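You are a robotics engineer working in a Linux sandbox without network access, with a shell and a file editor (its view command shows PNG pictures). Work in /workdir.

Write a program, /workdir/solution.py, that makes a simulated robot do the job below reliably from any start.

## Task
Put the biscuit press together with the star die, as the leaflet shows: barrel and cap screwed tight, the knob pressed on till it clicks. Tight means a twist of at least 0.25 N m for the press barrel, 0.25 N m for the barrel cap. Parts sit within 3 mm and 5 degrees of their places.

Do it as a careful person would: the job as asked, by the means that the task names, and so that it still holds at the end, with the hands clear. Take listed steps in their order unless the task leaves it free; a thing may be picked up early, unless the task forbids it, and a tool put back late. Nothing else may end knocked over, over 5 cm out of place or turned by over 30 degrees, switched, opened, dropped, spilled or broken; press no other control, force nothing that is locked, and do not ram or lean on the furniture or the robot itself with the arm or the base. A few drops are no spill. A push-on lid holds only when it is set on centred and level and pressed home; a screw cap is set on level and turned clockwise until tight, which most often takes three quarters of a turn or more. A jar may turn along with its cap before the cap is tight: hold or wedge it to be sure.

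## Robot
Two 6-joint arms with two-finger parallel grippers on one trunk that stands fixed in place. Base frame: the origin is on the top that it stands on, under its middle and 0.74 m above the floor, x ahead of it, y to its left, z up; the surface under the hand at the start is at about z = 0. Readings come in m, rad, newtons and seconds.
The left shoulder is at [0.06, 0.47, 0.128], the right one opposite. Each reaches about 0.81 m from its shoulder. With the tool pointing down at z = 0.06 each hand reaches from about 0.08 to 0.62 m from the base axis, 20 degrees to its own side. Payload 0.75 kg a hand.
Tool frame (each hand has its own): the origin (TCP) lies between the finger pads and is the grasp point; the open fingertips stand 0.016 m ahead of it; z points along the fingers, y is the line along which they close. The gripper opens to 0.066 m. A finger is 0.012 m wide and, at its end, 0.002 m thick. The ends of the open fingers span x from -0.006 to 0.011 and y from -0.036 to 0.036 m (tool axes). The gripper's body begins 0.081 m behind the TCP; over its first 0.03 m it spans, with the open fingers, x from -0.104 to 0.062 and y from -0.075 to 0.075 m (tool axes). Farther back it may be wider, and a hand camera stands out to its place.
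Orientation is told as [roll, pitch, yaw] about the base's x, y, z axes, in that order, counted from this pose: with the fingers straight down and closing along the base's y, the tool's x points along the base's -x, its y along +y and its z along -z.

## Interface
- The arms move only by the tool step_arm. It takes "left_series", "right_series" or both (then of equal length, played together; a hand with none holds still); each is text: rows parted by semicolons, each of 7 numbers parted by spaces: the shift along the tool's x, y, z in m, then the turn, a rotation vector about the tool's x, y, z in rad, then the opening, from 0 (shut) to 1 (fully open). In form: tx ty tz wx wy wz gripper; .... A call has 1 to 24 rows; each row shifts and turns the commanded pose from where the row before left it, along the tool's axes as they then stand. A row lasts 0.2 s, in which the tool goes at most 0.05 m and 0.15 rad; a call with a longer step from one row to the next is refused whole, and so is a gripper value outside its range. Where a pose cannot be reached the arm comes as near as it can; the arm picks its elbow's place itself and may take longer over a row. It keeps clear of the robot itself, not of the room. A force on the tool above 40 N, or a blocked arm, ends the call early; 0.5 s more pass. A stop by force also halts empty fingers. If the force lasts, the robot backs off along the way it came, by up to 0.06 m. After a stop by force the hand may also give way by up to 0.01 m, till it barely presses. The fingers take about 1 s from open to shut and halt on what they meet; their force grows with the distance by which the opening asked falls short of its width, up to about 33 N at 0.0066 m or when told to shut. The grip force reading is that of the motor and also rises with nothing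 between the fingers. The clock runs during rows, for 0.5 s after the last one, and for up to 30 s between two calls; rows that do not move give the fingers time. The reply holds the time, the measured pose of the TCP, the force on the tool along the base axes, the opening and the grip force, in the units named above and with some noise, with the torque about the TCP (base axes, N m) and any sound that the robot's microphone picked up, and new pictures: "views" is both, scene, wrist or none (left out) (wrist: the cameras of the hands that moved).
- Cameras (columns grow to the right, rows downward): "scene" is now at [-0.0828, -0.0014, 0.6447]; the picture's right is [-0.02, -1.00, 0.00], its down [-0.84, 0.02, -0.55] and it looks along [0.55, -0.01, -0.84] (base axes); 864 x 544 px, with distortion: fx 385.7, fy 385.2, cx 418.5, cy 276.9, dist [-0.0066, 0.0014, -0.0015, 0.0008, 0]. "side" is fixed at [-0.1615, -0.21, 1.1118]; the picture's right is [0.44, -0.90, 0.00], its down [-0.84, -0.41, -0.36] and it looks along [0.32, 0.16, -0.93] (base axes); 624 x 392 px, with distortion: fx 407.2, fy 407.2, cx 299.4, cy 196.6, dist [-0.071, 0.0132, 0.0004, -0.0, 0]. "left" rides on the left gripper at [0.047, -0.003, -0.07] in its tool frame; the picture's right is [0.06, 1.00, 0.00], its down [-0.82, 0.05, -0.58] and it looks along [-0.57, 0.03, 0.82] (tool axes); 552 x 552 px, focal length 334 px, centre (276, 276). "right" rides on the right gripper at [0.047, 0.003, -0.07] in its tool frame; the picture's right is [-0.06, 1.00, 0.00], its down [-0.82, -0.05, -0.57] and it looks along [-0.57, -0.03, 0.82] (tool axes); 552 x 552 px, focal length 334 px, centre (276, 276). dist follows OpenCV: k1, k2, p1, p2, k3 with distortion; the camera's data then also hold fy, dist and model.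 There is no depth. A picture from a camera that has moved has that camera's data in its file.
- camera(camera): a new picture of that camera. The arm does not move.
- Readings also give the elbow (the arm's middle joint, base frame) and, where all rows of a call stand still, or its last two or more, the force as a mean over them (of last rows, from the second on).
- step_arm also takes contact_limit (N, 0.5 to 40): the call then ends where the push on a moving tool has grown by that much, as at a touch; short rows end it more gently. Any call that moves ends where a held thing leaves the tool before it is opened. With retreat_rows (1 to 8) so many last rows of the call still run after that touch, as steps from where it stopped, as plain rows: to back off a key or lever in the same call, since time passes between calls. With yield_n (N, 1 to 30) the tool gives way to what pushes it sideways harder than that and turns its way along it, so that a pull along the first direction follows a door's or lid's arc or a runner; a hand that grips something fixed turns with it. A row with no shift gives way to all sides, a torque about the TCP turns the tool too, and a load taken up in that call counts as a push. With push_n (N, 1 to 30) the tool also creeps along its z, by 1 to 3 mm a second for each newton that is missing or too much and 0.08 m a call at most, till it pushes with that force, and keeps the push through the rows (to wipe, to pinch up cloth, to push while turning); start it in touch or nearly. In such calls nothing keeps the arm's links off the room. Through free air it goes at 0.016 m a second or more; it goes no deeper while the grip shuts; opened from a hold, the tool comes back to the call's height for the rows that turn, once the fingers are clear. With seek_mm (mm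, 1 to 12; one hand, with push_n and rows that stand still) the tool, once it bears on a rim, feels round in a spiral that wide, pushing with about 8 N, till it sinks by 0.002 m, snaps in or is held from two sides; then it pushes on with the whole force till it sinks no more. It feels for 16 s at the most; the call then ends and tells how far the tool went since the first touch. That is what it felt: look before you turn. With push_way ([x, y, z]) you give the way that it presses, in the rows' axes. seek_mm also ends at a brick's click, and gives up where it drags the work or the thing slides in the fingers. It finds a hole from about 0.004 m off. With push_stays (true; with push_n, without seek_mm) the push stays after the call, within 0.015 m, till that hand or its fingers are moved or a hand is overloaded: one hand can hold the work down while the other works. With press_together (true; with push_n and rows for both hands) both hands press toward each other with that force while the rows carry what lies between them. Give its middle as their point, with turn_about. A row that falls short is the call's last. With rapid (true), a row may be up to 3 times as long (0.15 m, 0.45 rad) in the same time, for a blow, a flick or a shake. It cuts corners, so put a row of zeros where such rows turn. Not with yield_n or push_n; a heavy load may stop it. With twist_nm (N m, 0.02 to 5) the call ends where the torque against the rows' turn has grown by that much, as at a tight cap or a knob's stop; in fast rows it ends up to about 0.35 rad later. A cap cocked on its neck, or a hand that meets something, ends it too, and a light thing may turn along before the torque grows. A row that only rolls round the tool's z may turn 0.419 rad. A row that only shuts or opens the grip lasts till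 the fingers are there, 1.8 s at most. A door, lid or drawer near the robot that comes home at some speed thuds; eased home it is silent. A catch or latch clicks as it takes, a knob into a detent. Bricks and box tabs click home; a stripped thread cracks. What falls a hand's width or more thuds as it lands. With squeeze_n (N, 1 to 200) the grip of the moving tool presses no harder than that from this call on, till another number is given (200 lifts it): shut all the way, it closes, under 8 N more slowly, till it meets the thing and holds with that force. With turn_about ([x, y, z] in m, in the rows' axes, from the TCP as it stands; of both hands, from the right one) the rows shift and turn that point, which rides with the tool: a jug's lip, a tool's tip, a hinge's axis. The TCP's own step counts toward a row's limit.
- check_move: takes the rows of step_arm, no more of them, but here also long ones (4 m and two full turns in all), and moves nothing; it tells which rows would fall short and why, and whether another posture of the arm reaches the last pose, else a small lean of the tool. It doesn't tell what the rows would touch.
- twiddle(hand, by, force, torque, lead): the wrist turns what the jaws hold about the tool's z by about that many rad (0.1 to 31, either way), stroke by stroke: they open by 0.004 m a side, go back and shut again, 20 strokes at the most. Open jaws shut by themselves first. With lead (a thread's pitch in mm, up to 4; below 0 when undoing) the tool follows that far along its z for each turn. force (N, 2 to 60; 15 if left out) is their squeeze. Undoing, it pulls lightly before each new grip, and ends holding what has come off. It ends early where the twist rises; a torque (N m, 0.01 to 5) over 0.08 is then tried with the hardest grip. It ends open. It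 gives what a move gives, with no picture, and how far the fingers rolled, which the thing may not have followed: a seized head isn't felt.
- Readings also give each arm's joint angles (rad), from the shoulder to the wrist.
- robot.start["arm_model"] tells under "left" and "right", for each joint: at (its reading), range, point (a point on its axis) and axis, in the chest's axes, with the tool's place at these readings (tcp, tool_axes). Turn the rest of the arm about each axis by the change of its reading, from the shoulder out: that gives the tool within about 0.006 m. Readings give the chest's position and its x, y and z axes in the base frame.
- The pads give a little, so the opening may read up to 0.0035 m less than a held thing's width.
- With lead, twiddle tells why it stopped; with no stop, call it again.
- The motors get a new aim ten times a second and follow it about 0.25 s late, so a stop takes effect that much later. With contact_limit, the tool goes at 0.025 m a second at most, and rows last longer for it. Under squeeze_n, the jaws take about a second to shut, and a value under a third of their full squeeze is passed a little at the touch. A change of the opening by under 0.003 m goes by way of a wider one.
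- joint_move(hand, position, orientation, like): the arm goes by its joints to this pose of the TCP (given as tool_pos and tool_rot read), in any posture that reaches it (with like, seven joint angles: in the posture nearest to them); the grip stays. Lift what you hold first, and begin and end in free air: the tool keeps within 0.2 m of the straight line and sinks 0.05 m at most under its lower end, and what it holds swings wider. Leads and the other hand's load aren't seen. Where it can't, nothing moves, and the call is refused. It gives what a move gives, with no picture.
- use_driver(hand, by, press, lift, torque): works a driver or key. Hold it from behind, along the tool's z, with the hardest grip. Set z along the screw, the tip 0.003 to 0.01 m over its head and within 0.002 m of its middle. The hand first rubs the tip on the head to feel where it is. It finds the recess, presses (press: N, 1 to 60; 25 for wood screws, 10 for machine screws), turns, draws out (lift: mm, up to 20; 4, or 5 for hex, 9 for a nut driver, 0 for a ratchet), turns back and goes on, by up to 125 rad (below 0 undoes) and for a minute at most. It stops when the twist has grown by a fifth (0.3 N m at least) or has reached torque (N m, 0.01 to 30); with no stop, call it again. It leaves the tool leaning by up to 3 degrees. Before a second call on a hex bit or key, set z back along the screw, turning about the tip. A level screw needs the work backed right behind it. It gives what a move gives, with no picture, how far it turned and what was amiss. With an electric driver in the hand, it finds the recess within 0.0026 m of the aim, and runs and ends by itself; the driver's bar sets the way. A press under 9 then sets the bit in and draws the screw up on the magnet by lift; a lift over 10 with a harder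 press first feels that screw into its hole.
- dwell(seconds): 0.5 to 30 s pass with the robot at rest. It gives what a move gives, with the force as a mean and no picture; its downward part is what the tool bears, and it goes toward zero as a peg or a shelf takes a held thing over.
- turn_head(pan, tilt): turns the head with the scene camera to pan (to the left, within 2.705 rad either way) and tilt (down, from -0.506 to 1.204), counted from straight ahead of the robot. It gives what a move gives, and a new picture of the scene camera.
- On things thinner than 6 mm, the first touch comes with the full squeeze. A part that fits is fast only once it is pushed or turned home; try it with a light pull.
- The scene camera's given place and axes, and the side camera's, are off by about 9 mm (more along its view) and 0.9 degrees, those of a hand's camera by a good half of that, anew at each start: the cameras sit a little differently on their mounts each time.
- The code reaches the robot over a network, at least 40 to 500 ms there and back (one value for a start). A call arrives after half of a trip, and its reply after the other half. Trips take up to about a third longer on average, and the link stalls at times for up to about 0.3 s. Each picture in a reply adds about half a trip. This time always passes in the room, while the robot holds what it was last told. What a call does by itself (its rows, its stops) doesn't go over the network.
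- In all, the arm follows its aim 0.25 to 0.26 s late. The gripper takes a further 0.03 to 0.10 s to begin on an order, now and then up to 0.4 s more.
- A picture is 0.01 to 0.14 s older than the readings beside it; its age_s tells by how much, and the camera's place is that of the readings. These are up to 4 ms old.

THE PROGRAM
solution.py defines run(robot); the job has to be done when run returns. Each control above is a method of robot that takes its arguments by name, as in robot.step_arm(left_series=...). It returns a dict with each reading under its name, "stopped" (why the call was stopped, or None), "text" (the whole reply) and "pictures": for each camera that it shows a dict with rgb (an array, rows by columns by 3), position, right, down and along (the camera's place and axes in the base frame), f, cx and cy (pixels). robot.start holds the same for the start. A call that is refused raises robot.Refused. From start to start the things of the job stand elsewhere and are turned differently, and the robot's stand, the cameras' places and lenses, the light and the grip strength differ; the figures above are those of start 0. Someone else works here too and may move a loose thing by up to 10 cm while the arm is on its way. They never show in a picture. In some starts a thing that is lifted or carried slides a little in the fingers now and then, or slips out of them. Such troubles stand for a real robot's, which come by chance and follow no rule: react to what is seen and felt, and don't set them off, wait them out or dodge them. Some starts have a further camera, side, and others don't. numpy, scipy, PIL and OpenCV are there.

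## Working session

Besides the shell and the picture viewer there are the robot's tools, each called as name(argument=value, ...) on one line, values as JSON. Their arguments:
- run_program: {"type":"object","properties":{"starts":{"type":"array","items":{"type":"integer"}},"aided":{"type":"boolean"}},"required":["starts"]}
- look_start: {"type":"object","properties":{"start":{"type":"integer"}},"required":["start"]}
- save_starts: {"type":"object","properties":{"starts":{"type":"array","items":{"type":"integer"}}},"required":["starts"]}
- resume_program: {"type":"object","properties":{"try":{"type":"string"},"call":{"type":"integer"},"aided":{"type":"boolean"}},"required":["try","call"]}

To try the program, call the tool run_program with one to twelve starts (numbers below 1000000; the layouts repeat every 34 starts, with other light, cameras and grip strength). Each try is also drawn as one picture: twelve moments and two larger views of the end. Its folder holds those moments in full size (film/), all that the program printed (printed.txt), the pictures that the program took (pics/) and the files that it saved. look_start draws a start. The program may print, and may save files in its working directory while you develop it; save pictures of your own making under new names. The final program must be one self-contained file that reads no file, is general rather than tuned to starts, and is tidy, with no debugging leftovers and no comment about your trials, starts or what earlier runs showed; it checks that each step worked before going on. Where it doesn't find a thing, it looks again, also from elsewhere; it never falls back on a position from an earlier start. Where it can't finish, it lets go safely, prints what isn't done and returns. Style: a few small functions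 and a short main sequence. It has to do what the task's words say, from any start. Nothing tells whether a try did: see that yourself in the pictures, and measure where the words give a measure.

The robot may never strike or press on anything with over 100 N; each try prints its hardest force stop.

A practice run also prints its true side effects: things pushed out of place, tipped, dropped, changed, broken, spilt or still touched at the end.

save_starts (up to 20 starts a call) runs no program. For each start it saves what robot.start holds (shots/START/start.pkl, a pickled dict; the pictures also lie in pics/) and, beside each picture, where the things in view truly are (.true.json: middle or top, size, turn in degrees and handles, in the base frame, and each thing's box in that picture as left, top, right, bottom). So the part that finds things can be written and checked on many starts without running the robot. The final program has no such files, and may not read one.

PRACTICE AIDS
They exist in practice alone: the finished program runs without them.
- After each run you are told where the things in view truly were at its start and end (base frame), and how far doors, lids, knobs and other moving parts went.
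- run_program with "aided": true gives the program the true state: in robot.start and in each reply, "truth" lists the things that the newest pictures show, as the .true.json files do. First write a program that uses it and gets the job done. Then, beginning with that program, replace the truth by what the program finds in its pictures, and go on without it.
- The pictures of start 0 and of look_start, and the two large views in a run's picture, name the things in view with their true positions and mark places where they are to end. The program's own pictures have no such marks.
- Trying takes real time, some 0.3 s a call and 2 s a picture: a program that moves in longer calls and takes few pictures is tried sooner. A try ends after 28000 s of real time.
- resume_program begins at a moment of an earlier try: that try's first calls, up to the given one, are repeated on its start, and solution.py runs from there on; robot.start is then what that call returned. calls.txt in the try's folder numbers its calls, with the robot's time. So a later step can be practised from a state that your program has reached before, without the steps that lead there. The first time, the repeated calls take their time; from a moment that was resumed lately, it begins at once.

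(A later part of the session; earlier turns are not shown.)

```bash
cd /workdir && cat src/a_geometry.py src/b_shapes.py src/c_vision.py
```

```text
"""Puts the biscuit press together with the star die, in the leaflet's order.

The arms first calibrate themselves on the two boards. Every part is then found by matching its
outline in the pictures, and all moves are checked against a model of what stands on the table.
Lengths are in metres, except in the tables of shapes; poses are 4 x 4 matrices in the base frame.
"""
import contextlib
import functools
import itertools

import cv2
import numpy as np
from scipy.spatial import ConvexHull
from scipy.spatial.transform import Rotation

MM = 0.001
DEG = np.pi / 180
X, Y, Z = np.eye(3)


class Trouble(Exception):
    """A step did not work; the text says what was seen or felt, and part names the part that it concerns."""

    def __init__(self, text, part=None):
        super().__init__(text)
        self.part = part


class Refusal(Trouble):
    """The robot did not accept a move."""


class NoRoom(Trouble):
    """No way was found to handle a part."""

    def __init__(self, part):
        super().__init__(f"there is no room to handle the {part}", part)


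# ---------------------------------------------------------------- poses and kinematics

def turn(vector):
    return cv2.Rodrigues(np.asarray(vector, float))[0]


def turn_vector(rotation):
    return Rotation.from_matrix(rotation).as_rotvec()


def pose(rotation=np.eye(3), position=(0, 0, 0)):
    result = np.eye(4)
    result[:3, :3], result[:3, 3] = rotation, position
    return result


def shift(vector):
    return pose(position=vector)


def nudge(six):
    """The pose given by a shift and a rotation vector."""
    return pose(turn(six[3:]), six[:3])


def inverse(frame):
    return pose(frame[:3, :3].T, -frame[:3, :3].T @ frame[:3, 3])


def apply(frame, points):
    return np.asarray(points) @ frame[:3, :3].T + frame[:3, 3]


def norm(vectors):
    return np.linalg.norm(vectors, axis=-1)


def unit(vectors):
    return vectors / (norm(vectors)[..., None] + 1e-12)


def heading(angle):
    return np.stack([np.cos(angle), np.sin(angle), 0 * angle], -1)


def corners(*ranges):
    return np.array(list(itertools.product(*ranges)), float)


def level(x, y, yaw, z=0.0):
    return pose(turn(Z * yaw), (x, y, z))


def between(start, end, share):
    """The pose that lies this share of the straight way from start to end."""
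    return pose(turn(turn_vector(end[:3, :3] @ start[:3, :3].T) * share) @ start[:3, :3],
                start[:3, 3] + (end[:3, 3] - start[:3, 3]) * share)


def difference(start, end):
    return np.r_[end[:3, 3] - start[:3, 3], turn_vector(end[:3, :3] @ start[:3, :3].T)]


def lean(frame):
    """The angle between a part's axis and the vertical."""
    return np.arccos(np.clip(frame[2, 2], -1, 1))


DOWN = np.diag([-1.0, 1.0, -1.0])
SHOULDER = {"left": np.array([0.06, 0.47, 0.1283]), "right": np.array([0.06, -0.47, 0.1283])}
JOINT_SIGNS = {"left": np.array([-1, 1, 1, -1, 1, -1]), "right": np.ones(6)}
JOINT_AXES = np.array([Z, Y, Y, Z, Y, Z])
JOINT_STEPS = np.array([[0, 0, 0], [0, 0, 0], [0.05955, 0, 0.3], [0, 0, 0.2], [0, 0, 0.1], [0, 0, 0.2]])
JOINT_LOW = np.array([-2.0, -1.5, 0.45, -2.9, -1.7, -2.93])
JOINT_HIGH = np.array([2.0, 1.17, 2.95, 2.9, 2.12, 2.93])
STRAIGHT_WRIST = 0.25


def nearer_shoulder(frame):
    return SHOULDER["left" if frame[1, 3] > 0 else "right"]


def tool_rotation(azimuth, tilt=0.0):
    """Fingers down, closing across the azimuth, and tilted to point toward it."""
    return turn(Z * azimuth) @ turn(-Y * tilt) @ DOWN


def link_frames(hand, joints):
    """The frames after each joint; the last one is the tool's."""
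    frames = [shift(SHOULDER[hand])]
    for axis, step, angle in zip(JOINT_AXES, JOINT_STEPS, joints):
        frames.append(frames[-1] @ pose(turn(axis * angle), step))
    return frames[1:]


def tool_pose(hand, joints):
    return link_frames(hand, joints)[-1]


def joints_for(hand, tool, near=np.zeros(6)):
    """The elbow-up joint angles for a tool pose, with the wrist's rolls nearest to given ones."""
    wrist = tool[:3, 3] - tool[:3, 2] * JOINT_STEPS[5, 2] - SHOULDER[hand]
    upper, fore = norm(JOINT_STEPS[2]), JOINT_STEPS[3:5, 2].sum()
    crank = np.arctan2(*JOINT_STEPS[2, ::2])
    bend = np.arccos(np.clip((wrist @ wrist - upper ** 2 - fore ** 2) / (2 * upper * fore), -1, 1))
    waist = np.arctan2(wrist[1], wrist[0])
    pitch = np.arctan2(norm(wrist[:2]), wrist[2]) - np.arctan2(fore * np.sin(bend), upper + fore * np.cos(bend))
    rest = (turn(Z * waist) @ turn(Y * (pitch + bend))).T @ tool[:3, :3]
    roll = np.arctan2(rest[1, 2], rest[0, 2])
    roll -= np.pi * np.round((roll - near[3]) / np.pi)
    rest = turn(-Z * roll) @ rest
    spin = np.arctan2(rest[1, 0], rest[1, 1])
    spin -= 2 * np.pi * np.round((spin - near[5]) / (2 * np.pi))
    return np.array([waist, pitch - crank, bend + crank, roll, np.arctan2(rest[0, 2], rest[2, 2]), spin])


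def usable(joints):
    """Whether the joints are in their ranges and the wrist is bent enough for its two rolls to be told apart."""
    return bool(np.all(joints > JOINT_LOW) and np.all(joints < JOINT_HIGH) and abs(joints[4]) > STRAIGHT_WRIST)


def slopes(function, x, step=1e-5):
    """A function's value at x and its derivatives there."""
    value = function(x)
    return value, np.stack([(function(x + step * way) - value) / step for way in np.eye(len(x))], -1)


# ---------------------------------------------------------------- shapes

class Shape:
    """A turned part, given by a closed (radius, height) profile in mm and the straight edges of any flat wings.

    tilts are the angles of its axis, in degrees, at which it may come to lie.
    """

    def __init__(self, colour, profile, tilts=(), lines=()):
        self.colour, self.tilts = colour, tilts
        self.corners = np.array(profile, float).reshape(-1, 2) * MM
        self.sides = np.roll(self.corners, -1, 0) - self.corners
        self.before = np.roll(self.sides, 1, 0)
        self.lines = np.array(lines, float).reshape(-1, 2, 3) * MM
        self.hull = np.vstack([r * heading(np.arange(16) * np.pi / 8) + z * Z for r, z in self.corners]
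                              + [*self.lines, *self.lines * [1, 1, 0]])
        self.middle = Z * self.hull[:, 2].max() / 2

    def resting(self, rotation):
        """The pose in which the part, turned this way, rests on the origin."""
        return pose(rotation, -rotation @ self.middle * [1, 1, 0] - Z * (self.hull @ rotation[2]).min())

    def hides(self, points, eye):
        """Which points (in the part's frame) the part itself hides from the eye."""
        ray = unit(eye - points)[:, None]
        start = points[:, None] + ray * 0.3 * MM
        (r, z), (dr, dz) = self.corners.T, self.sides.T
        a = dz * r + dr * (start[..., 2] - z)
        b = dr * ray[..., 2]
        qa = dz ** 2 * (ray[..., :2] ** 2).sum(-1) - b ** 2 + 1e-18
        qb = dz ** 2 * (ray * start)[..., :2].sum(-1) - a * b
        qc = dz ** 2 * (start[..., :2] ** 2).sum(-1) - a ** 2
        gap = qb ** 2 - qa * qc + np.where(dz == 0, 1e-9 * qb ** 2, -(qa * 0.4 * MM) ** 2)
        hidden = np.zeros(len(points), bool)
        for sign in (1, -1):
            reach = (-qb + sign * np.sqrt(np.maximum(gap, 0))) / qa
            hit = start + ray * reach[..., None]
            along = ((norm(hit[..., :2]) - r) * dr + (hit[..., 2] - z) * dz) / (dr ** 2 + dz ** 2)
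            hidden |= ((gap >= 0) & (reach > 0) & (along > 0) & (along < 1)).any(1)
        if len(self.lines) and len(self.corners):
            wing = self.lines.max((0, 1))
            reach = (wing[2] - start[:, 0, 2]) / ray[:, 0, 2]
            hit = abs(start[:, 0] + ray[:, 0] * reach[:, None])[:, :2]
            hidden |= (reach > 0) & (hit < wing[:2] - 0.3 * MM).all(1) & (norm(hit) > r.max())
        return hidden

    def edges(self, eye, spacing):
        """Points on the edges that show from the eye, and the edges' directions, in the part's frame."""
        points, ways = [], []
        away, azimuth = norm(eye[:2]), np.arctan2(eye[1], eye[0])

        def straight(a, b):
            count = int(norm(b - a) / spacing + 0.5)
            points.append(a + np.outer((np.arange(count) + 0.5) / max(count, 1), b - a))
            ways.append(np.tile(unit(b - a), (count, 1)))

        for (r, z), side, before in zip(self.corners, self.sides, self.before):
            if r > 0 and before[0] * side[1] > before[1] * side[0]:
                angle = np.linspace(0, 2 * np.pi, max(10, int(2 * np.pi * r / spacing)), endpoint=False)
                facing = [s[1] * (away * np.cos(angle) - r) - s[0] * (eye[2] - z) > 0 for s in (side, before)]
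                sharp = unit(side) @ unit(before) < 0.65
                angle = azimuth + angle[(facing[0] != facing[1]) | (sharp & facing[0])]
                points.append(r * heading(angle) + z * Z)
                ways.append(heading(angle + np.pi / 2))
            touch = r + side[0] * (eye[2] - z) / side[1] if side[1] > 0 else np.inf
            for sign in (1, -1) if abs(touch) < away else ():
                out = heading(azimuth + sign * np.arccos(touch / away))
                straight(r * out + z * Z, (r + side[0]) * out + (z + side[1]) * Z)
        for a, b in self.lines:
            straight(a, b)
        points, ways = np.vstack(points), np.vstack(ways)
        seen = ~self.hides(points, eye)
        return points[seen], ways[seen]

    def skin(self, spacing):
        """Points spread over the part's surface."""
        rings = list(self.lines)
        for corner, side in zip(self.corners, self.sides):
            count = int(norm(side) / spacing) + 1
            for r, z in corner + np.outer((np.arange(count) + 0.5) / count, side):
                rings.append(r * heading(np.arange(0, 2 * np.pi - 1e-6, spacing / (r + 1e-6))) + z * Z)
        return np.vstack(rings)


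def tube(inner, outer, height):
    return [(inner, 0), (outer, 0), (outer, height), (inner, height)]


def chain(*points):
    return list(zip(points, points[1:]))


WINGS = [line for s in (1, -1) for line in chain((10, 29 * s, 6), (10, 54 * s, 6), (-10, 54 * s, 6), (-10, 29 * s, 6))]
SHAPES = {
    "ring": Shape("red", [(18.75, 0), (28.1, 0), (28.1, 18), (24.5, 18), (24.5, 4), (18.75, 4)], (12,)),
    "die": Shape("yellow", tube(0, 23.7, 4.5), (15,)),
    "barrel": Shape("plain", [(21.9, 0), (23.3, 0), (23.9, 0.8), (23.9, 92), (27.3, 92.3), (27.4, 95), (23.9, 95),
                              (23.9, 109.2), (23.2, 110), (21.9, 110)], (88,)),
    "plunger": Shape("plain", [(0, 0), (20.4, 0), (20.4, 12.5), (4.45, 12.5), (4.45, 153), (2.9, 155), (0, 155)],
                     (95,)),
    "grip": Shape("red", tube(24.5, 30, 6), (0,), WINGS),
    "cap": Shape("black", [(24.5, 0), (27.7, 0), (27.7, 16), (5.25, 16), (5.25, 12.2), (24.5, 12.2)], (12,)),
    "sleeve": Shape("plain", tube(5.1, 10.05, 24), (90,)),
    "knob": Shape("red", [(4.5, 0), (10.7, 0), (11.55, 1.1), (11.55, 14), (15, 15.8), (16.7, 18.1), (16.7, 25.3),
                          (15.4, 27.8), (13, 29), (0, 29), (0, 12), (4.5, 12)], (90, 74, 180)),
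    "flower die": Shape("green", tube(0, 23.7, 4.5)),
    "ribbon die": Shape("blue", tube(0, 23.7, 4.5)),
}
LEAFLET = Shape("plain", [], lines=chain((0, 210, 5), (150, 210, 265), (150, -210, 265), (0, -210, 5), (0, 210, 5)))

# ---------------------------------------------------------------- pictures

class View:
    """An undistorted picture, the pose of its camera and the pixels that something else covers."""

    def __init__(self, picture):
        rgb = np.ascontiguousarray(picture["rgb"])
        self.focal = np.array([picture["f"], picture.get("fy", picture["f"])])
        self.centre = np.array([picture["cx"], picture["cy"]]) - 0.5
        if "dist" in picture:
            matrix = np.diag([*self.focal, 1.0])
            matrix[:2, 2] = self.centre
            rgb = cv2.undistort(rgb, matrix, np.array(picture["dist"], float))
        self.rgb = cv2.GaussianBlur(rgb.astype(np.float32), (0, 0), 0.7)
        axes = np.stack([picture["right"], picture["down"], picture["along"]], 1)
        self.camera = pose(Rotation.from_matrix(axes).as_matrix(), picture["position"])
        self.covered = np.ones(rgb.shape[:2], np.uint8)
        self.covered[3:-3, 3:-3] = 0
        self.screens = []

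    def project(self, points, camera=None):
        local = apply(inverse(self.camera if camera is None else camera), points)
        return local[..., :2] / np.maximum(local[..., 2:], 0.005) * self.focal + self.centre

    def at_height(self, pixels, height):
        """The points of a level plane that these pixels show."""
        rays = np.insert((pixels - self.centre) / self.focal, 2, 1, axis=-1) @ self.camera[:3, :3].T
        eye = self.camera[:3, 3]
        return eye + rays * (height - eye[2]) / np.minimum(rays[..., 2:], -1e-3)

    def cover(self, points, margin=3):
        outline = cv2.convexHull(np.clip(self.project(points), -5000, 5000).astype(np.int32))
        cv2.fillConvexPoly(self.covered, outline, 1)
        cv2.polylines(self.covered, [outline], True, 1, 2 * margin)

    def shows(self, pixels):
        return sample(self.covered, pixels, 1) == 0

    def across(self, points, ways):
        """The pixels of points on edges, and the edges' normals in the picture."""
        pixels = self.project(points)
        along = unit(self.project(points + ways * 1e-4) - pixels)
        return pixels, along[:, ::-1] * [1, -1]

    def outline(self, shape, place, step):
        """A part's edge points, about step pixels apart: in its own frame, as pixels, and their normals."""
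        eye = apply(inverse(place), self.camera[:3, 3])
        points, ways = shape.edges(eye, step * norm(eye - shape.middle) / self.focal[0])
        for other, at in self.screens:
            if other is not shape:
                seen = ~other.hides(apply(inverse(at) @ place, points), apply(inverse(at), self.camera[:3, 3]))
                points, ways = points[seen], ways[seen]
        return (points, *self.across(apply(place, points), ways @ place[:3, :3].T))

    def edge_maps(self):
        """For eight directions of the normal, how near each pixel is to a clear edge (0 to 255)."""
        dx, dy = (cv2.Sobel(self.rgb, -1, *order) / 8 for order in ((1, 0), (0, 1)))
        normals = heading(np.arange(8) * np.pi / 8).astype(np.float32)
        slope = np.array([norm(dx * nx + dy * ny) for nx, ny, _ in normals])
        maps = np.clip(slope / 4 - 0.25, 0, 1) * np.clip((slope / (slope.max(0) + 1e-3) - 0.85) * 10, 0, 1)
        for k, normal in enumerate(normals[:, 1::-1].round().astype(int)):
            maps[k] *= slope[k] >= np.maximum(np.roll(slope[k], normal, (0, 1)), np.roll(slope[k], -normal, (0, 1)))
            maps[k] = cv2.GaussianBlur(cv2.dilate(maps[k], np.ones((3, 3))), (0, 0), 0.8)
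        return (maps * 255).astype(np.uint8)

    def support(self, pixels, normals):
        """Over the last axis: how much edge lies under these pixels, and how many of them show."""
        column, row = np.moveaxis(np.clip(pixels + 0.5, 0, np.array(self.covered.shape[::-1]) - 1).astype(int), -1, 0)
        way = np.round(np.arctan2(normals[:, 1], normals[:, 0]) * 8 / np.pi).astype(int) % 8
        seen = 1 - self.covered[row, column]
        return np.array([(self.edge_maps[way, row, column] * seen).sum(-1) / 255, seen.sum(-1)])

    def nearest_edges(self, pixels, normals, spread):
        """For each pixel, the distance along its normal to the likeliest edge, and that edge's strength."""
        reach = int(3 * spread) + 2
        offsets = np.arange(-reach - 1, reach + 1.1, 0.5)
        profile = sample(self.rgb, pixels[:, None] + normals[:, None] * offsets[:, None], 0)
        slope = norm(profile[:, 2:] - profile[:, :-2])
        before, middle, after = slope[:, :-2], slope[:, 1:-1], slope[:, 2:]
        offsets = offsets[2:-2] + 0.25 * (before - after) / np.minimum(before - 2 * middle + after, -1e-6)
        merit = np.log(np.minimum(middle, 60) + 1e-3) - (offsets / spread) ** 2 / 2
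        merit[(middle < before) | (middle < after)] = -np.inf
        best = np.arange(len(pixels)), merit.argmax(1)
        found = np.isfinite(merit[best])
        return np.where(found, offsets[best], 0), middle[best] * found


def sample(image, pixels, outside):
    count = pixels.size // 2
    grid = np.resize(pixels.astype(np.float32).ravel(), (count // 512 + 1, 512, 2))
    values = cv2.remap(image, grid, None, cv2.INTER_LINEAR, borderValue=[outside] * 3)
    return values.reshape(-1, *image.shape[2:])[:count].reshape(pixels.shape[:-1] + image.shape[2:])


def scan(shape, views, place, shifts):
    """How well the part's outline lies on edges after each of these shifts."""
    found, seen, count = np.zeros((3, len(shifts)))
    for view in views:
        points, _, normals = view.outline(shape, place, 4)
        support = np.hstack([view.support(view.project(apply(place, points) + some[:, None]), normals)
                             for some in np.array_split(shifts, len(shifts) // 200 + 1)])
        found, seen, count = found + support[0], seen + support[1], count + len(points)
    return (found + 0.3 * (count - seen)) / np.maximum(count, 1)


def fit(shape, views, guess, doubt, pivot, x=np.zeros(6), coarse=()):
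    """Moves a part onto the edges nearby; doubt tells how far it may shift and turn in the pivot's frame.

    Returns its pose and the share of its outline that lies on edges.
    """
    doubt = np.asarray(doubt) + 1e-9

    def moved(x):
        return pivot @ nudge(x) @ inverse(pivot) @ guess

    for spread in (*coarse, 3, 2, 1.5, 1, 1, 0.7, 0.7):
        matrix, pull, hits, count = np.diag(doubt ** -2), -x / doubt ** 2, 0.0, 5.0
        for view in views:
            points, pixels, normals = view.outline(shape, moved(x), 4)
            seen = view.shows(pixels)
            points, pixels, normals = points[seen], pixels[seen], normals[seen]
            miss, strength = view.nearest_edges(pixels, normals, spread)
            slope = slopes(lambda x: (view.project(apply(moved(x), points)) * normals).sum(1), x)[1]
            weight = strength / (strength + 8) / (1 + (miss / spread) ** 2) ** 2 / spread ** 2 / 4
            matrix += slope.T @ (slope * weight[:, None])
            pull += slope.T @ (miss * weight)
            hits += (abs(miss) < 1.2) @ np.clip(strength / 8, 0, 1) + 0.05 * (~seen).sum()
            count += seen.sum() + 0.15 * (~seen).sum()
        x = x + np.linalg.solve(matrix, pull)
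    return moved(x), hits / count


def best_match(results):
    return max(results, key=lambda result: result[1])


def sweep(shape, views, guess, doubt, pivot):
    """Like fit, but it first searches as far as three times the doubt, and round the axis for wings."""
    steps = [np.linspace(-3 * size, 3 * size, 1 + 2 * min(int(size / (0.3 * MM)), 20)) for size in doubt[:3]]
    shifts = corners(*steps)
    scores, results = scan(shape, views, guess, shifts @ pivot[:3, :3].T), []
    for _ in range(3):
        best = shifts[scores.argmax()]
        results.append(fit(shape, views, guess, doubt, pivot, np.r_[best, 0, 0, 0]))
        scores[norm(shifts - best) < 2 * MM] = 0
    place, share = best_match(results)
    if len(shape.lines):
        turned = [place @ level(0, 0, yaw) for yaw in np.arange(-20, 20.1, 0.5) * DEG]
        place = max(turned, key=lambda place: scan(shape, views, place, np.zeros((1, 3)))[0])
        return fit(shape, views, place, doubt, pivot)
    return place, share


def rock(shape, views, guess, doubt, pivot):
    """Like sweep, but it also searches over tilts of the part's axis."""
    doubt, tries = np.r_[doubt[:3], [max(doubt[3:5])] * 3], []
    shifts, tilts = corners(*[np.arange(-5, 6) * 1.4 * MM] * 3), corners(*[np.arange(-6, 7) * 3 * DEG] * 2, [0])
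    shifts = shifts[norm(shifts) < 7.1 * MM]
    for tilt in tilts[norm(tilts) < 3.6 * doubt[3]] @ (inverse(pivot) @ guess)[:3, :3].T:
        place = pivot @ pose(turn(tilt)) @ inverse(pivot) @ guess
        scores = scan(shape, views, place, shifts)
        tries.append((shift(shifts[scores.argmax()]) @ place, scores.max()))
    tries.sort(key=lambda item: -item[1])
    place = best_match(fit(shape, views, place, doubt, pivot, coarse=(5, 4)) for place, _ in tries[:6])[0]
    return sweep(shape, views, place, doubt / 3, pivot)


def locate(shape, views, guess, doubt, pivot):
    """Like sweep, but where the match is not good it searches farther and takes a clearly better one."""
    near = sweep(shape, views, guess, doubt, pivot)
    if near[1] > 0.78:
        return near
    far = best_match([sweep(shape, views, guess, 3 * doubt, pivot), rock(shape, views, near[0], 3 * doubt, pivot)])
    return far if far[1] > max(near[1] + 0.12, 0.6) else near
```

```bash
cd /workdir && cat src/d_arm.py src/e_room.py src/f_calibrate.py
```

```text
# ---------------------------------------------------------------- the arms

MOUNT = {"left": nudge([0.0473, -0.00285, -0.07005, -0.4899, -0.4614, 1.4589]),
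         "right": nudge([0.0473, 0.00285, -0.07005, -0.4691, -0.4976, 1.5737])}
FULL_OPENING = 0.066
SLACK = np.array([0, 0.06, 0.03, 0, -0.06, 0])
HAND_BLOCKS = [corners((-30, 30), (-75, 75), (-105, -75)) * MM, corners((37, 62), (-14, 14), (-92, -65)) * MM,
               corners((-110, -30), (-25, 25), (-150, -100)) * MM]


def fingers(width):
    """The corners of the two fingers and of their feet in the tool's frame."""
    tip, root = corners((-2, 9), (0, 2), [16.5]), corners((-28, 28), (5, 29), [-55])
    blocks = np.stack([root, tip], 1).reshape(8, 3), corners((-28, 28), (5, 29), (-68, -47))
    return [(block * MM + Y * width / 2) * [1, side, 1] for block in blocks for side in (1, -1)]


def filled(block):
    """Points spread through a block that is given by its eight corners."""
    block = block.reshape(2, 2, 2, 3)
    shares = [np.linspace(0, 1, int(norm(np.diff(block, axis=k)).max() / (15 * MM)) + 2) for k in range(3)]
    return np.einsum("ai,bj,ck,ijkx->abcx", *[np.c_[1 - share, share] for share in shares], block).reshape(-1, 3)


@functools.lru_cache(None)
def hand_balls(width):
    """Points that stand for the hand, in the tool's frame, and how much room each of them needs."""
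    groups = [(filled(finger), 3.5 * MM) for finger in fingers(width)]
    groups += [(filled(block), 10 * MM) for block in HAND_BLOCKS] + [(np.outer(np.arange(12, 22), -Z / 100), 45 * MM)]
    return np.vstack([points for points, _ in groups]), np.concatenate([[room] * len(p) for p, room in groups])


def row_for(step):
    return np.r_[step[:3, 3], turn_vector(step[:3, :3])]


class Arm:
    """One arm. It takes and gives true poses: errors holds those of its joints, base and camera mount."""

    def __init__(self, robot, hand, readings):
        self.robot, self.hand, self.readings = robot, hand, readings
        self.errors, self.opening, self.heard = np.zeros(18), FULL_OPENING, ""
        self.load = {}  # the carried parts' poses in the tool's frame, the gripped one first
        self.home = joints_for(hand, pose(DOWN, SHOULDER[hand] + [0.22, 0, 0.17]))

    def reading(self, name):
        return np.array(self.readings[f"{self.hand}_{name}"])

    def call(self, control, may_stop=False, **arguments):
        """Works one of the robot's controls; returns why it stopped early, where it may."""
        try:
            reply = getattr(self.robot, control)(**arguments)
        except self.robot.Refused as refusal:
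            raise Refusal(f"the {self.hand} arm refused a move: {refusal}") from None
        self.readings.update(reply)
        self.heard += str(reply.get("heard", ""))
        if reply["stopped"] and not may_stop:
            raise Trouble(reply["stopped"])
        return reply["stopped"]

    def base(self, errors):
        return shift(SHOULDER[self.hand]) @ nudge(errors[6:12]) @ shift(-SHOULDER[self.hand])

    def true_pose(self, joints, errors=None):
        errors = self.errors if errors is None else errors
        return self.base(errors) @ tool_pose(self.hand, joints + errors[:6])

    def camera(self, joints, errors=None):
        errors = self.errors if errors is None else errors
        return self.true_pose(joints, errors) @ MOUNT[self.hand] @ nudge(errors[12:])

    def solve(self, tool, near=np.zeros(6)):
        return joints_for(self.hand, inverse(self.base(self.errors)) @ tool, near + self.errors[:6]) - self.errors[:6]

    @property
    def joints(self):
        """The joint readings, made finer by the reading of the tool's position."""
        rough = np.delete(self.reading("joint angles"), 2) * JOINT_SIGNS[self.hand]
        position, slope = slopes(lambda joints: tool_pose(self.hand, joints)[:3, 3], rough)
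        return rough + np.linalg.pinv(slope) @ (self.reading("tool_pos") - position)

    @property
    def tool(self):
        return self.true_pose(self.joints)

    def swing(self, goal):
        """Goes straight to these joint angles."""
        start = self.joints
        stops = np.linspace(start, goal, int(np.max(abs(goal - start) / [0.6, 0.6, 0.6, 1, 1, 2])) + 2)
        for joints in [*filter(usable, stops[1:-1]), goal]:
            tool = tool_pose(self.hand, joints)
            try:
                self.call("joint_move", hand=self.hand, position=tool[:3, 3].tolist(),
                          orientation=Rotation.from_matrix(tool[:3, :3] @ DOWN).as_euler("xyz").tolist(),
                          like=np.insert(joints * JOINT_SIGNS[self.hand], 2, 0).tolist())
            except Refusal:
                self.follow(np.linspace(self.joints, joints, 16)[1:], 0.5)

    def series(self, rows):
        lines = [" ".join(f"{x:.6f}" for x in [*row, self.opening / FULL_OPENING]) for row in rows]
        return {f"{self.hand}_series": "; ".join(lines)}

    def admits(self, tool):
        """Whether the robot, which keeps the arm well off its own body, has a little room to spare at this pose."""
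        tool = shift(unit(SHOULDER[self.hand] * [1, 1, -1] - tool[:3, 3]) * 5 * MM) @ tool
        step = inverse(tool_pose(self.hand, self.joints)) @ tool_pose(self.hand, self.solve(tool))
        return "no clear posture" not in self.robot.check_move(**self.series([row_for(step)]))["text"]

    def play(self, rows, **options):
        for first in range(0, len(rows), 24):
            stopped = self.call("step_arm", **self.series(rows[first:first + 24]), **options)
            if stopped:
                return stopped
        return None

    def follow(self, path, pace=1.0):
        """Takes the tool through the poses of these joint angles."""
        rows, last = [], tool_pose(self.hand, self.joints)
        for joints in path:
            start, end = last, tool_pose(self.hand, joints)
            way = difference(start, end)
            count = int(max(norm(way[:3]) / 0.03, norm(way[3:]) / 0.13) / pace) + 1
            for share in np.arange(1, count + 1) / count:
                rows.append(row_for(inverse(last) @ between(start, end, share)))
                last = between(start, end, share)
        self.play(rows)

    def line(self, target, pace=0.5):
        start, joints = self.tool, self.joints
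        count = int(norm(difference(start, target)) / 0.1) + 1
        self.follow([self.solve(between(start, target, (k + 1) / count), joints) for k in range(count)], pace)

    def hover(self, target):
        """Comes down to the target with the slack of shoulder and elbow taken up."""
        self.line(shift(Z * 0.015) @ target)
        self.follow([self.joints - SLACK, self.joints], 0.5)
        self.line(target, 0.3)

    def creep(self, target, point=np.zeros(3), way=-Z, least=1.5 * MM, push=4.0):
        """Goes to the target in small steps and keeps a point of the tool in line; something in the way ends it.

        Returns the distance that is left.
        """
        unanswered, forces = 0.0, []
        while True:
            miss = apply(target, point) - apply(self.tool, point)
            left = miss @ way
            forces.append(-self.reading("wrist_force") @ way)
            if left < 0.4 * MM or unanswered > 5 * MM or (unanswered > 0 and forces[-1] > np.median(forces) + push):
                return left
            step = np.clip(left / 4, least, 8 * MM)
            self.line(shift(0.6 * (miss - left * way) + step * way) @ self.tool, 1)
            gone = left - (apply(target, point) - apply(self.tool, point)) @ way
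            unanswered = max(0, unanswered + min(step, 2 * MM) - 2.5 * max(gone, 0))

    def seek(self):
        """Presses lightly downward and feels round till the load sinks in."""
        self.play([np.zeros(6)] * 3, push_n=6, seek_mm=4, push_way=(-self.tool[2, :3]).tolist(), may_stop=True)

    def ease(self, bearable=3):
        """Takes the weight of the arm off what it rests on."""
        for _ in range(8):
            if self.reading("wrist_force")[2] < bearable:
                break
            self.line(shift(Z * min(self.reading("wrist_force")[2] - 1, 15) * 0.6 * MM) @ self.tool, 1)

    def grip(self, width):
        self.opening = min(width, FULL_OPENING)
        self.play([np.zeros(6)])

    def view(self, picture):
        view = View(picture)
        view.joints, view.camera = self.joints, self.camera(self.joints)
        for finger in fingers(self.reading("width")):
            view.cover(apply(self.tool, finger), 6)
        return view

    def look(self):
        self.call("dwell", seconds=0.5)
        return self.view(self.robot.camera(camera=self.hand)["pictures"][self.hand])

    @property
    def gripped(self):
        return next(iter(self.load))

    @property
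    def held(self):
        return self.load[self.gripped]

    def carried(self, tool):
        return {name: tool @ held for name, held in self.load.items()}

    def blocks(self):
        """The corners of convex blocks that hold the hand and the forearm."""
        frames = self.base(self.errors) @ link_frames(self.hand, self.joints + self.errors[:6])
        cube, joints = corners(*[(-0.035, 0.035)] * 3), [frames[2][:3, 3], frames[4][:3, 3], apply(self.tool, -0.14 * Z)]
        return ([apply(self.tool, block) for block in HAND_BLOCKS + fingers(self.reading("width"))]
                + [np.vstack([cube + start, cube + end]) for start, end in chain(*joints)])


# ---------------------------------------------------------------- keeping clear

def solid(points):
    """The planes that bound the convex hull of these points, with further ones that blunt its sharp edges."""
    ways = unit(np.delete(corners(*[(-1, 0, 1)] * 3), 13, 0))
    planes = np.vstack([ConvexHull(points).equations, np.c_[ways, -(points @ ways.T).max(0)]])
    return np.unique(planes.round(6), axis=0)


def column(centres, radius):
    """Points on level circles about these centres."""
    return np.vstack([radius * heading(np.arange(12) * np.pi / 6) + centre for centre in centres])


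FLOOR = np.array([[0, 0, 1, 3 * MM]])
TRUNK = [column([[0, 0, 0], [0, 0, 0.045]], 0.048), column([[0, 0, 0.04], [-0.16, 0, 0.55]], 0.03)]
TRUNK += [column(corners([back, 0.06], [y], [0, top]), radius)
          for y in (0.47, -0.47) for back, radius, top in ((-0.1, 0.122, 0.034), (0.05, 0.092, 0.15))]
SAG = 12 * MM


class Room:
    """The free room of one arm among convex solids, with its fingers this far apart and a load in them."""

    def __init__(self, arm, solids, width=FULL_OPENING, load=()):
        self.arm, self.planes = arm, np.vstack(solids).astype(np.float32)
        self.firsts = np.cumsum([0] + [len(planes) for planes in solids[:-1]])
        points, needs = hand_balls(round(width, 3))
        self.points = np.vstack([points, *load])
        self.needs = np.r_[needs, np.full(len(self.points) - len(points), 2 * MM), [45 * MM] * 10]

    def distances(self, points, sag=0.0):
        """For each solid, about how far each point lies outside it, if it may sink by sag."""
        offsets = self.planes[:, 3:] - sag * np.maximum(self.planes[:, 2:3], 0)
        return np.maximum.reduceat(self.planes[:, :3] @ points.T.astype(np.float32) + offsets, self.firsts)

    def gaps(self, joints, sag=0.0):
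        """The room that is to spare toward each solid."""
        frames = self.arm.base(self.arm.errors) @ link_frames(self.arm.hand, joints + self.arm.errors[:6])
        forearm = np.linspace(frames[2][:3, 3], frames[4][:3, 3], 10)
        return (self.distances(np.vstack([apply(frames[-1], self.points), forearm]), sag) - self.needs).min(1)

    def clearance(self, joints):
        """The room that is to spare in a quick move, in which the arm sags."""
        return self.gaps(joints, SAG).min()

    def posture(self, tool, near=np.zeros(6)):
        """The joint angles for a tool pose, or None where it is out of reach or the wrist nearly straight."""
        joints = self.arm.solve(tool, near)
        return joints if usable(joints) else None

    def strain(self, tool, retreat):
        """How cramped it is to come to a tool pose from a point that far off; infinite where it cannot be done."""
        joints, worst = np.zeros(6), 0.0
        for share in np.linspace(0, 1, 3 + int(norm(retreat) / 0.05)):
            joints = self.posture(shift(retreat * share) @ tool, joints)
            gaps = -np.ones(1) if joints is None else self.gaps(joints)
            if gaps.min() < -3.5 * MM:
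                return np.inf
            limits = np.r_[joints - JOINT_LOW, JOINT_HIGH - joints, abs(joints[4]) - STRAIGHT_WRIST]
            worst = max(worst, np.exp(-gaps / 0.008).sum() + np.exp(-limits / 0.2).sum() + 0.1 * joints[3] ** 2)
        return worst

    def route(self, start, goal, margin):
        """Postures that lead from start to goal and keep this clearance, except close to those two; or None."""
        ends, random = [(end, self.gaps(end, SAG) - MM) for end in (start, goal)], np.random.default_rng(0)

        def clear(joints):
            needs = np.min([gaps + 0.03 * max(norm(joints - end) - 0.15, 0) for end, gaps in ends], 0)
            return np.all(self.gaps(joints, SAG) > np.minimum(needs, margin))

        def free(a, b):
            count = int(np.max(abs(b - a) / [1, 1, 1, 2, 2, 4]) / 0.025) + 2
            return usable(b) and all(map(clear, np.linspace(a, b, count)))

        if free(start, goal):
            return [goal]
        trees = [[start]], [[goal]]
        steps = [*np.outer([-0.12, -0.25, -0.45], np.eye(6)[1]), *random.normal([0, -0.15, 0, 0, 0, 0], 0.2, (150, 6))]
        for (count, step), side in itertools.product(enumerate(steps), (0, 1)):
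            branch = trees[side][0 if count < 40 else random.integers(len(trees[side]))]
            if free(branch[-1], branch[-1] + step):
                trees[side].append(branch + [branch[-1] + step])
                for other in trees[1 - side][:4] + trees[1 - side][4:][-3:]:
                    out, back = (other, trees[side][-1]) if side else (trees[side][-1], other)
                    if free(out[-1], back[-1]):
                        return out[1:] + back[::-1]
        return None

    def travel(self, goal):
        """Swings to these joint angles, going round what is in the way."""
        for margin in (15 * MM, 5 * MM, -5 * MM) if goal is not None and self.gaps(goal).min() > -6 * MM else ():
            path = self.route(self.arm.joints, goal, margin)
            if path:
                for joints in path:
                    self.arm.swing(joints)
                return
        raise Trouble(f"the {self.arm.hand} arm finds no free way")


# ---------------------------------------------------------------- calibration on the boards

BOARD_SIZES = np.array([[0.2, 0.22], [0.2, 0.17]])
BOARD_TOP, BOARD_ROUNDING = 8 * MM, 2 * MM
ARM_DOUBTS = np.r_[0.03, 0.012, 0.012, 0.07, 0.03, 0.05, [0.004] * 3, [0.006] * 3, [0.004] * 3, [0.008] * 3]
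DOUBTS = np.r_[ARM_DOUBTS, ARM_DOUBTS, [0.008] * 3, [0.015] * 3, [0.02, 0.02, 0.1] * 2]


def tealness(view):
    """Higher on the boards than on the table, and not a number on things of other colours."""
    red, green, blue = np.moveaxis(view.rgb + 4, -1, 0)
    teal = np.log(green / red)
    teal[(green < 45) | (blue < green / 2) | (teal < -0.35) | (teal > 0.55) | (view.covered > 0)] = np.nan
    return teal


def find_boards(view):
    """The rough place (x, y, yaw) of each board."""
    grid = corners(np.arange(-0.1, 0.65, 0.004), np.arange(-0.6, 0.6, 0.004), [BOARD_TOP]).reshape(-1, 300, 3)
    teal = sample(tealness(view), view.project(grid), np.nan)
    plan = np.nan_to_num(np.clip((teal - np.nanpercentile(teal, 30)) / 0.08 - 1, -1, 1))
    window, boards = corners(*[np.arange(-45, 46) * 0.004] * 2, [0]).reshape(91, 91, 3), []
    for size in BOARD_SIZES:
        tries = []
        for yaw in np.arange(-30, 31, 3) * DEG:
            outside = (abs(window @ turn(Z * yaw))[..., :2] - size / 2).max(-1)
            score = cv2.filter2D(plan, -1, -np.sign(outside) * (abs(outside) < 0.024), borderType=cv2.BORDER_CONSTANT)
            tries.append((score.max(), *grid.reshape(-1, 3)[score.argmax(), :2], yaw))
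        boards.append(max(tries)[1:])
        plan[(abs(apply(inverse(level(*boards[-1])), grid))[..., :2] < size / 2).all(-1)] = -1
    return np.array(boards)


def board_edges(boards, eye):
    """Points where the sight lines graze the boards' far edges, and the ways out over those edges."""
    points, outs = [], []
    for board, size in zip(boards, BOARD_SIZES):
        for out, along in ((X, Y), (-X, Y), (Y, X), (-Y, X)):
            edge = (out + np.outer(np.linspace(-0.9, 0.9, 20), along)) * np.r_[size / 2, 0]
            points.append(apply(level(*board, BOARD_TOP), edge))
            outs.append(np.tile(turn(Z * board[2]) @ out, (20, 1)))
    points, outs = np.vstack(points), np.vstack(outs)
    ahead, below = ((points - eye) * outs).sum(1, keepdims=True), eye[2] - BOARD_TOP
    return points + BOARD_ROUNDING * (unit(outs * below + Z * ahead) - outs - Z), outs, ahead[:, 0] > 0.003


def measure_boards(view, boards, reach):
    """Which of the boards' edge points are found within reach pixels, where, and the edges' normals."""
    points, outs, far = board_edges(boards, view.camera[:3, 3])
    pixels, normals = view.across(points, np.cross(outs, Z))
    normals *= np.sign((normals * (view.project(points + outs * MM) - pixels)).sum(1, keepdims=True))
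    profile = sample(tealness(view), pixels[:, None] + normals[:, None] * np.arange(-reach - 4, reach + 5)[:, None], np.nan)
    windows = np.lib.stride_tricks.sliding_window_view(profile, 9, axis=1)
    drop = np.nan_to_num(windows[..., :4].mean(2) - windows[..., 5:].mean(2))
    best = windows[np.arange(len(points)), drop.argmax(1)]
    inside, outside = best[:, :3].mean(1), best[:, 6:].mean(1)
    fine = (best[:, 2:7].sum(1) - 5 * outside) / (inside - outside + 1e-9) - 2.5
    found = (drop.max(1) > 0.1) & (abs(fine) < 1.5) & (far | (reach > 10))
    return found, (pixels + normals * (drop.argmax(1) - reach + fine)[:, None])[found], normals[found]


def adjust(arms, scene, views, boards):
    """Finds the errors of the arms and of the scene camera, and the boards' places, that explain the pictures.

    Returns the boards' places and the median miss in pixels for each camera.
    """
    x, given = np.zeros(len(DOUBTS)), scene.camera
    cameras = [(scene, 2, lambda x: given @ nudge(x[36:42]))]
    cameras += [(view, k, lambda x, k=k, view=view: arms[k].camera(view.joints, x[18 * k:18 * k + 18]))
                for k in range(2) for view in views[k]]
    for reach in (60, 40, 25, 15, 8, 5, 3, 3, 3):
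        matrix, pull, misses = np.diag(DOUBTS ** -2), -x / DOUBTS ** 2, [[], [], []]
        for view, k, camera in cameras:
            view.camera = camera(x)
            found, pixels, normals = measure_boards(view, boards + x[42:].reshape(2, 3), reach)

            def offsets(x):
                points = board_edges(boards + x[42:].reshape(2, 3), view.camera[:3, 3])[0][found]
                return ((view.project(points, camera(x)) - pixels) * normals).sum(1)

            miss, slope = slopes(offsets, x)
            spread = max(reach / 3 - 0.6, 0.4)
            weight = 1 / (spread ** 2 + miss ** 2) / 4
            matrix += slope.T @ (slope * weight[:, None])
            pull -= slope.T @ (miss * weight)
            misses[k] += list(abs(miss))
        x = x + np.linalg.solve(matrix, pull)
    for view, _, camera in cameras:
        view.camera = camera(x)
    arms[0].errors, arms[1].errors = x[:18], x[18:36]
    return boards + x[42:].reshape(2, 3), [np.median(miss) if len(miss) > 40 else np.inf for miss in misses]


def board_views(room, boards, count, random):
    """Pictures of the boards from many postures of an arm."""
    arm, view, postures = room.arm, room.arm.look(), []
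    for _ in range(5000):
        place = [random.uniform(0.08, 0.42), np.sign(SHOULDER[arm.hand][1]) * random.uniform(-0.1, 0.42), 0.235]
        slant = turn(heading(random.uniform(0, 2 * np.pi)) * random.uniform(10, 45) * DEG)
        joints = room.posture(pose(slant @ tool_rotation(random.uniform(0, 2 * np.pi)), place))
        if joints is not None and abs(joints[3]) < 1.1 and len(postures) < count and room.clearance(joints) > 0.015:
            camera = arm.camera(joints)
            points, outs, far = board_edges(boards, camera[:3, 3])
            seen = far & view.shows(view.project(points, camera)) & (norm(points - camera[:3, 3]) < 0.55)
            if abs(outs[seen, :2]).sum(0).min() > 16:
                postures.append(joints)
    views = []
    for joints in sorted(postures, key=lambda joints: joints[5]):
        room.travel(joints)
        views.append(arm.look())
    room.travel(arm.home)
    return views


def back_wall(boards, gap):
    return np.array([[-1, 0, 0, boards[:, 0].mean() + gap]])


def calibrate(robot, arms, random):
    """Calibrates both arms and the scene camera; returns the boards' places and the pictures, the scene's first."""
    for arm in arms:
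        arm.errors = np.zeros(18)
        arm.swing(arm.home)
    scene = View(robot.turn_head(pan=0.0, tilt=1.13)["pictures"]["scene"])
    boards = find_boards(scene)
    x = boards[:, 0].mean()
    behind = solid(np.vstack([corners([x + 0.09, x + 0.4], [-0.5, 0.5], [0]), corners([x + 0.2, x + 0.4], [-0.5, 0.5], [0.28])]))
    solids = [FLOOR - [0, 0, 0, 0.165], behind, back_wall(boards, 0.36)] + [solid(points) for points in TRUNK]
    views = [board_views(Room(arm, solids), boards, 12, random) for arm in arms]
    boards, misses = adjust(arms, scene, views, boards)
    if max(misses) > 0.5:
        raise Trouble("the pictures of the boards do not agree")
    return boards, [scene] + [view for pair in zip(*views) for view in pair]
```

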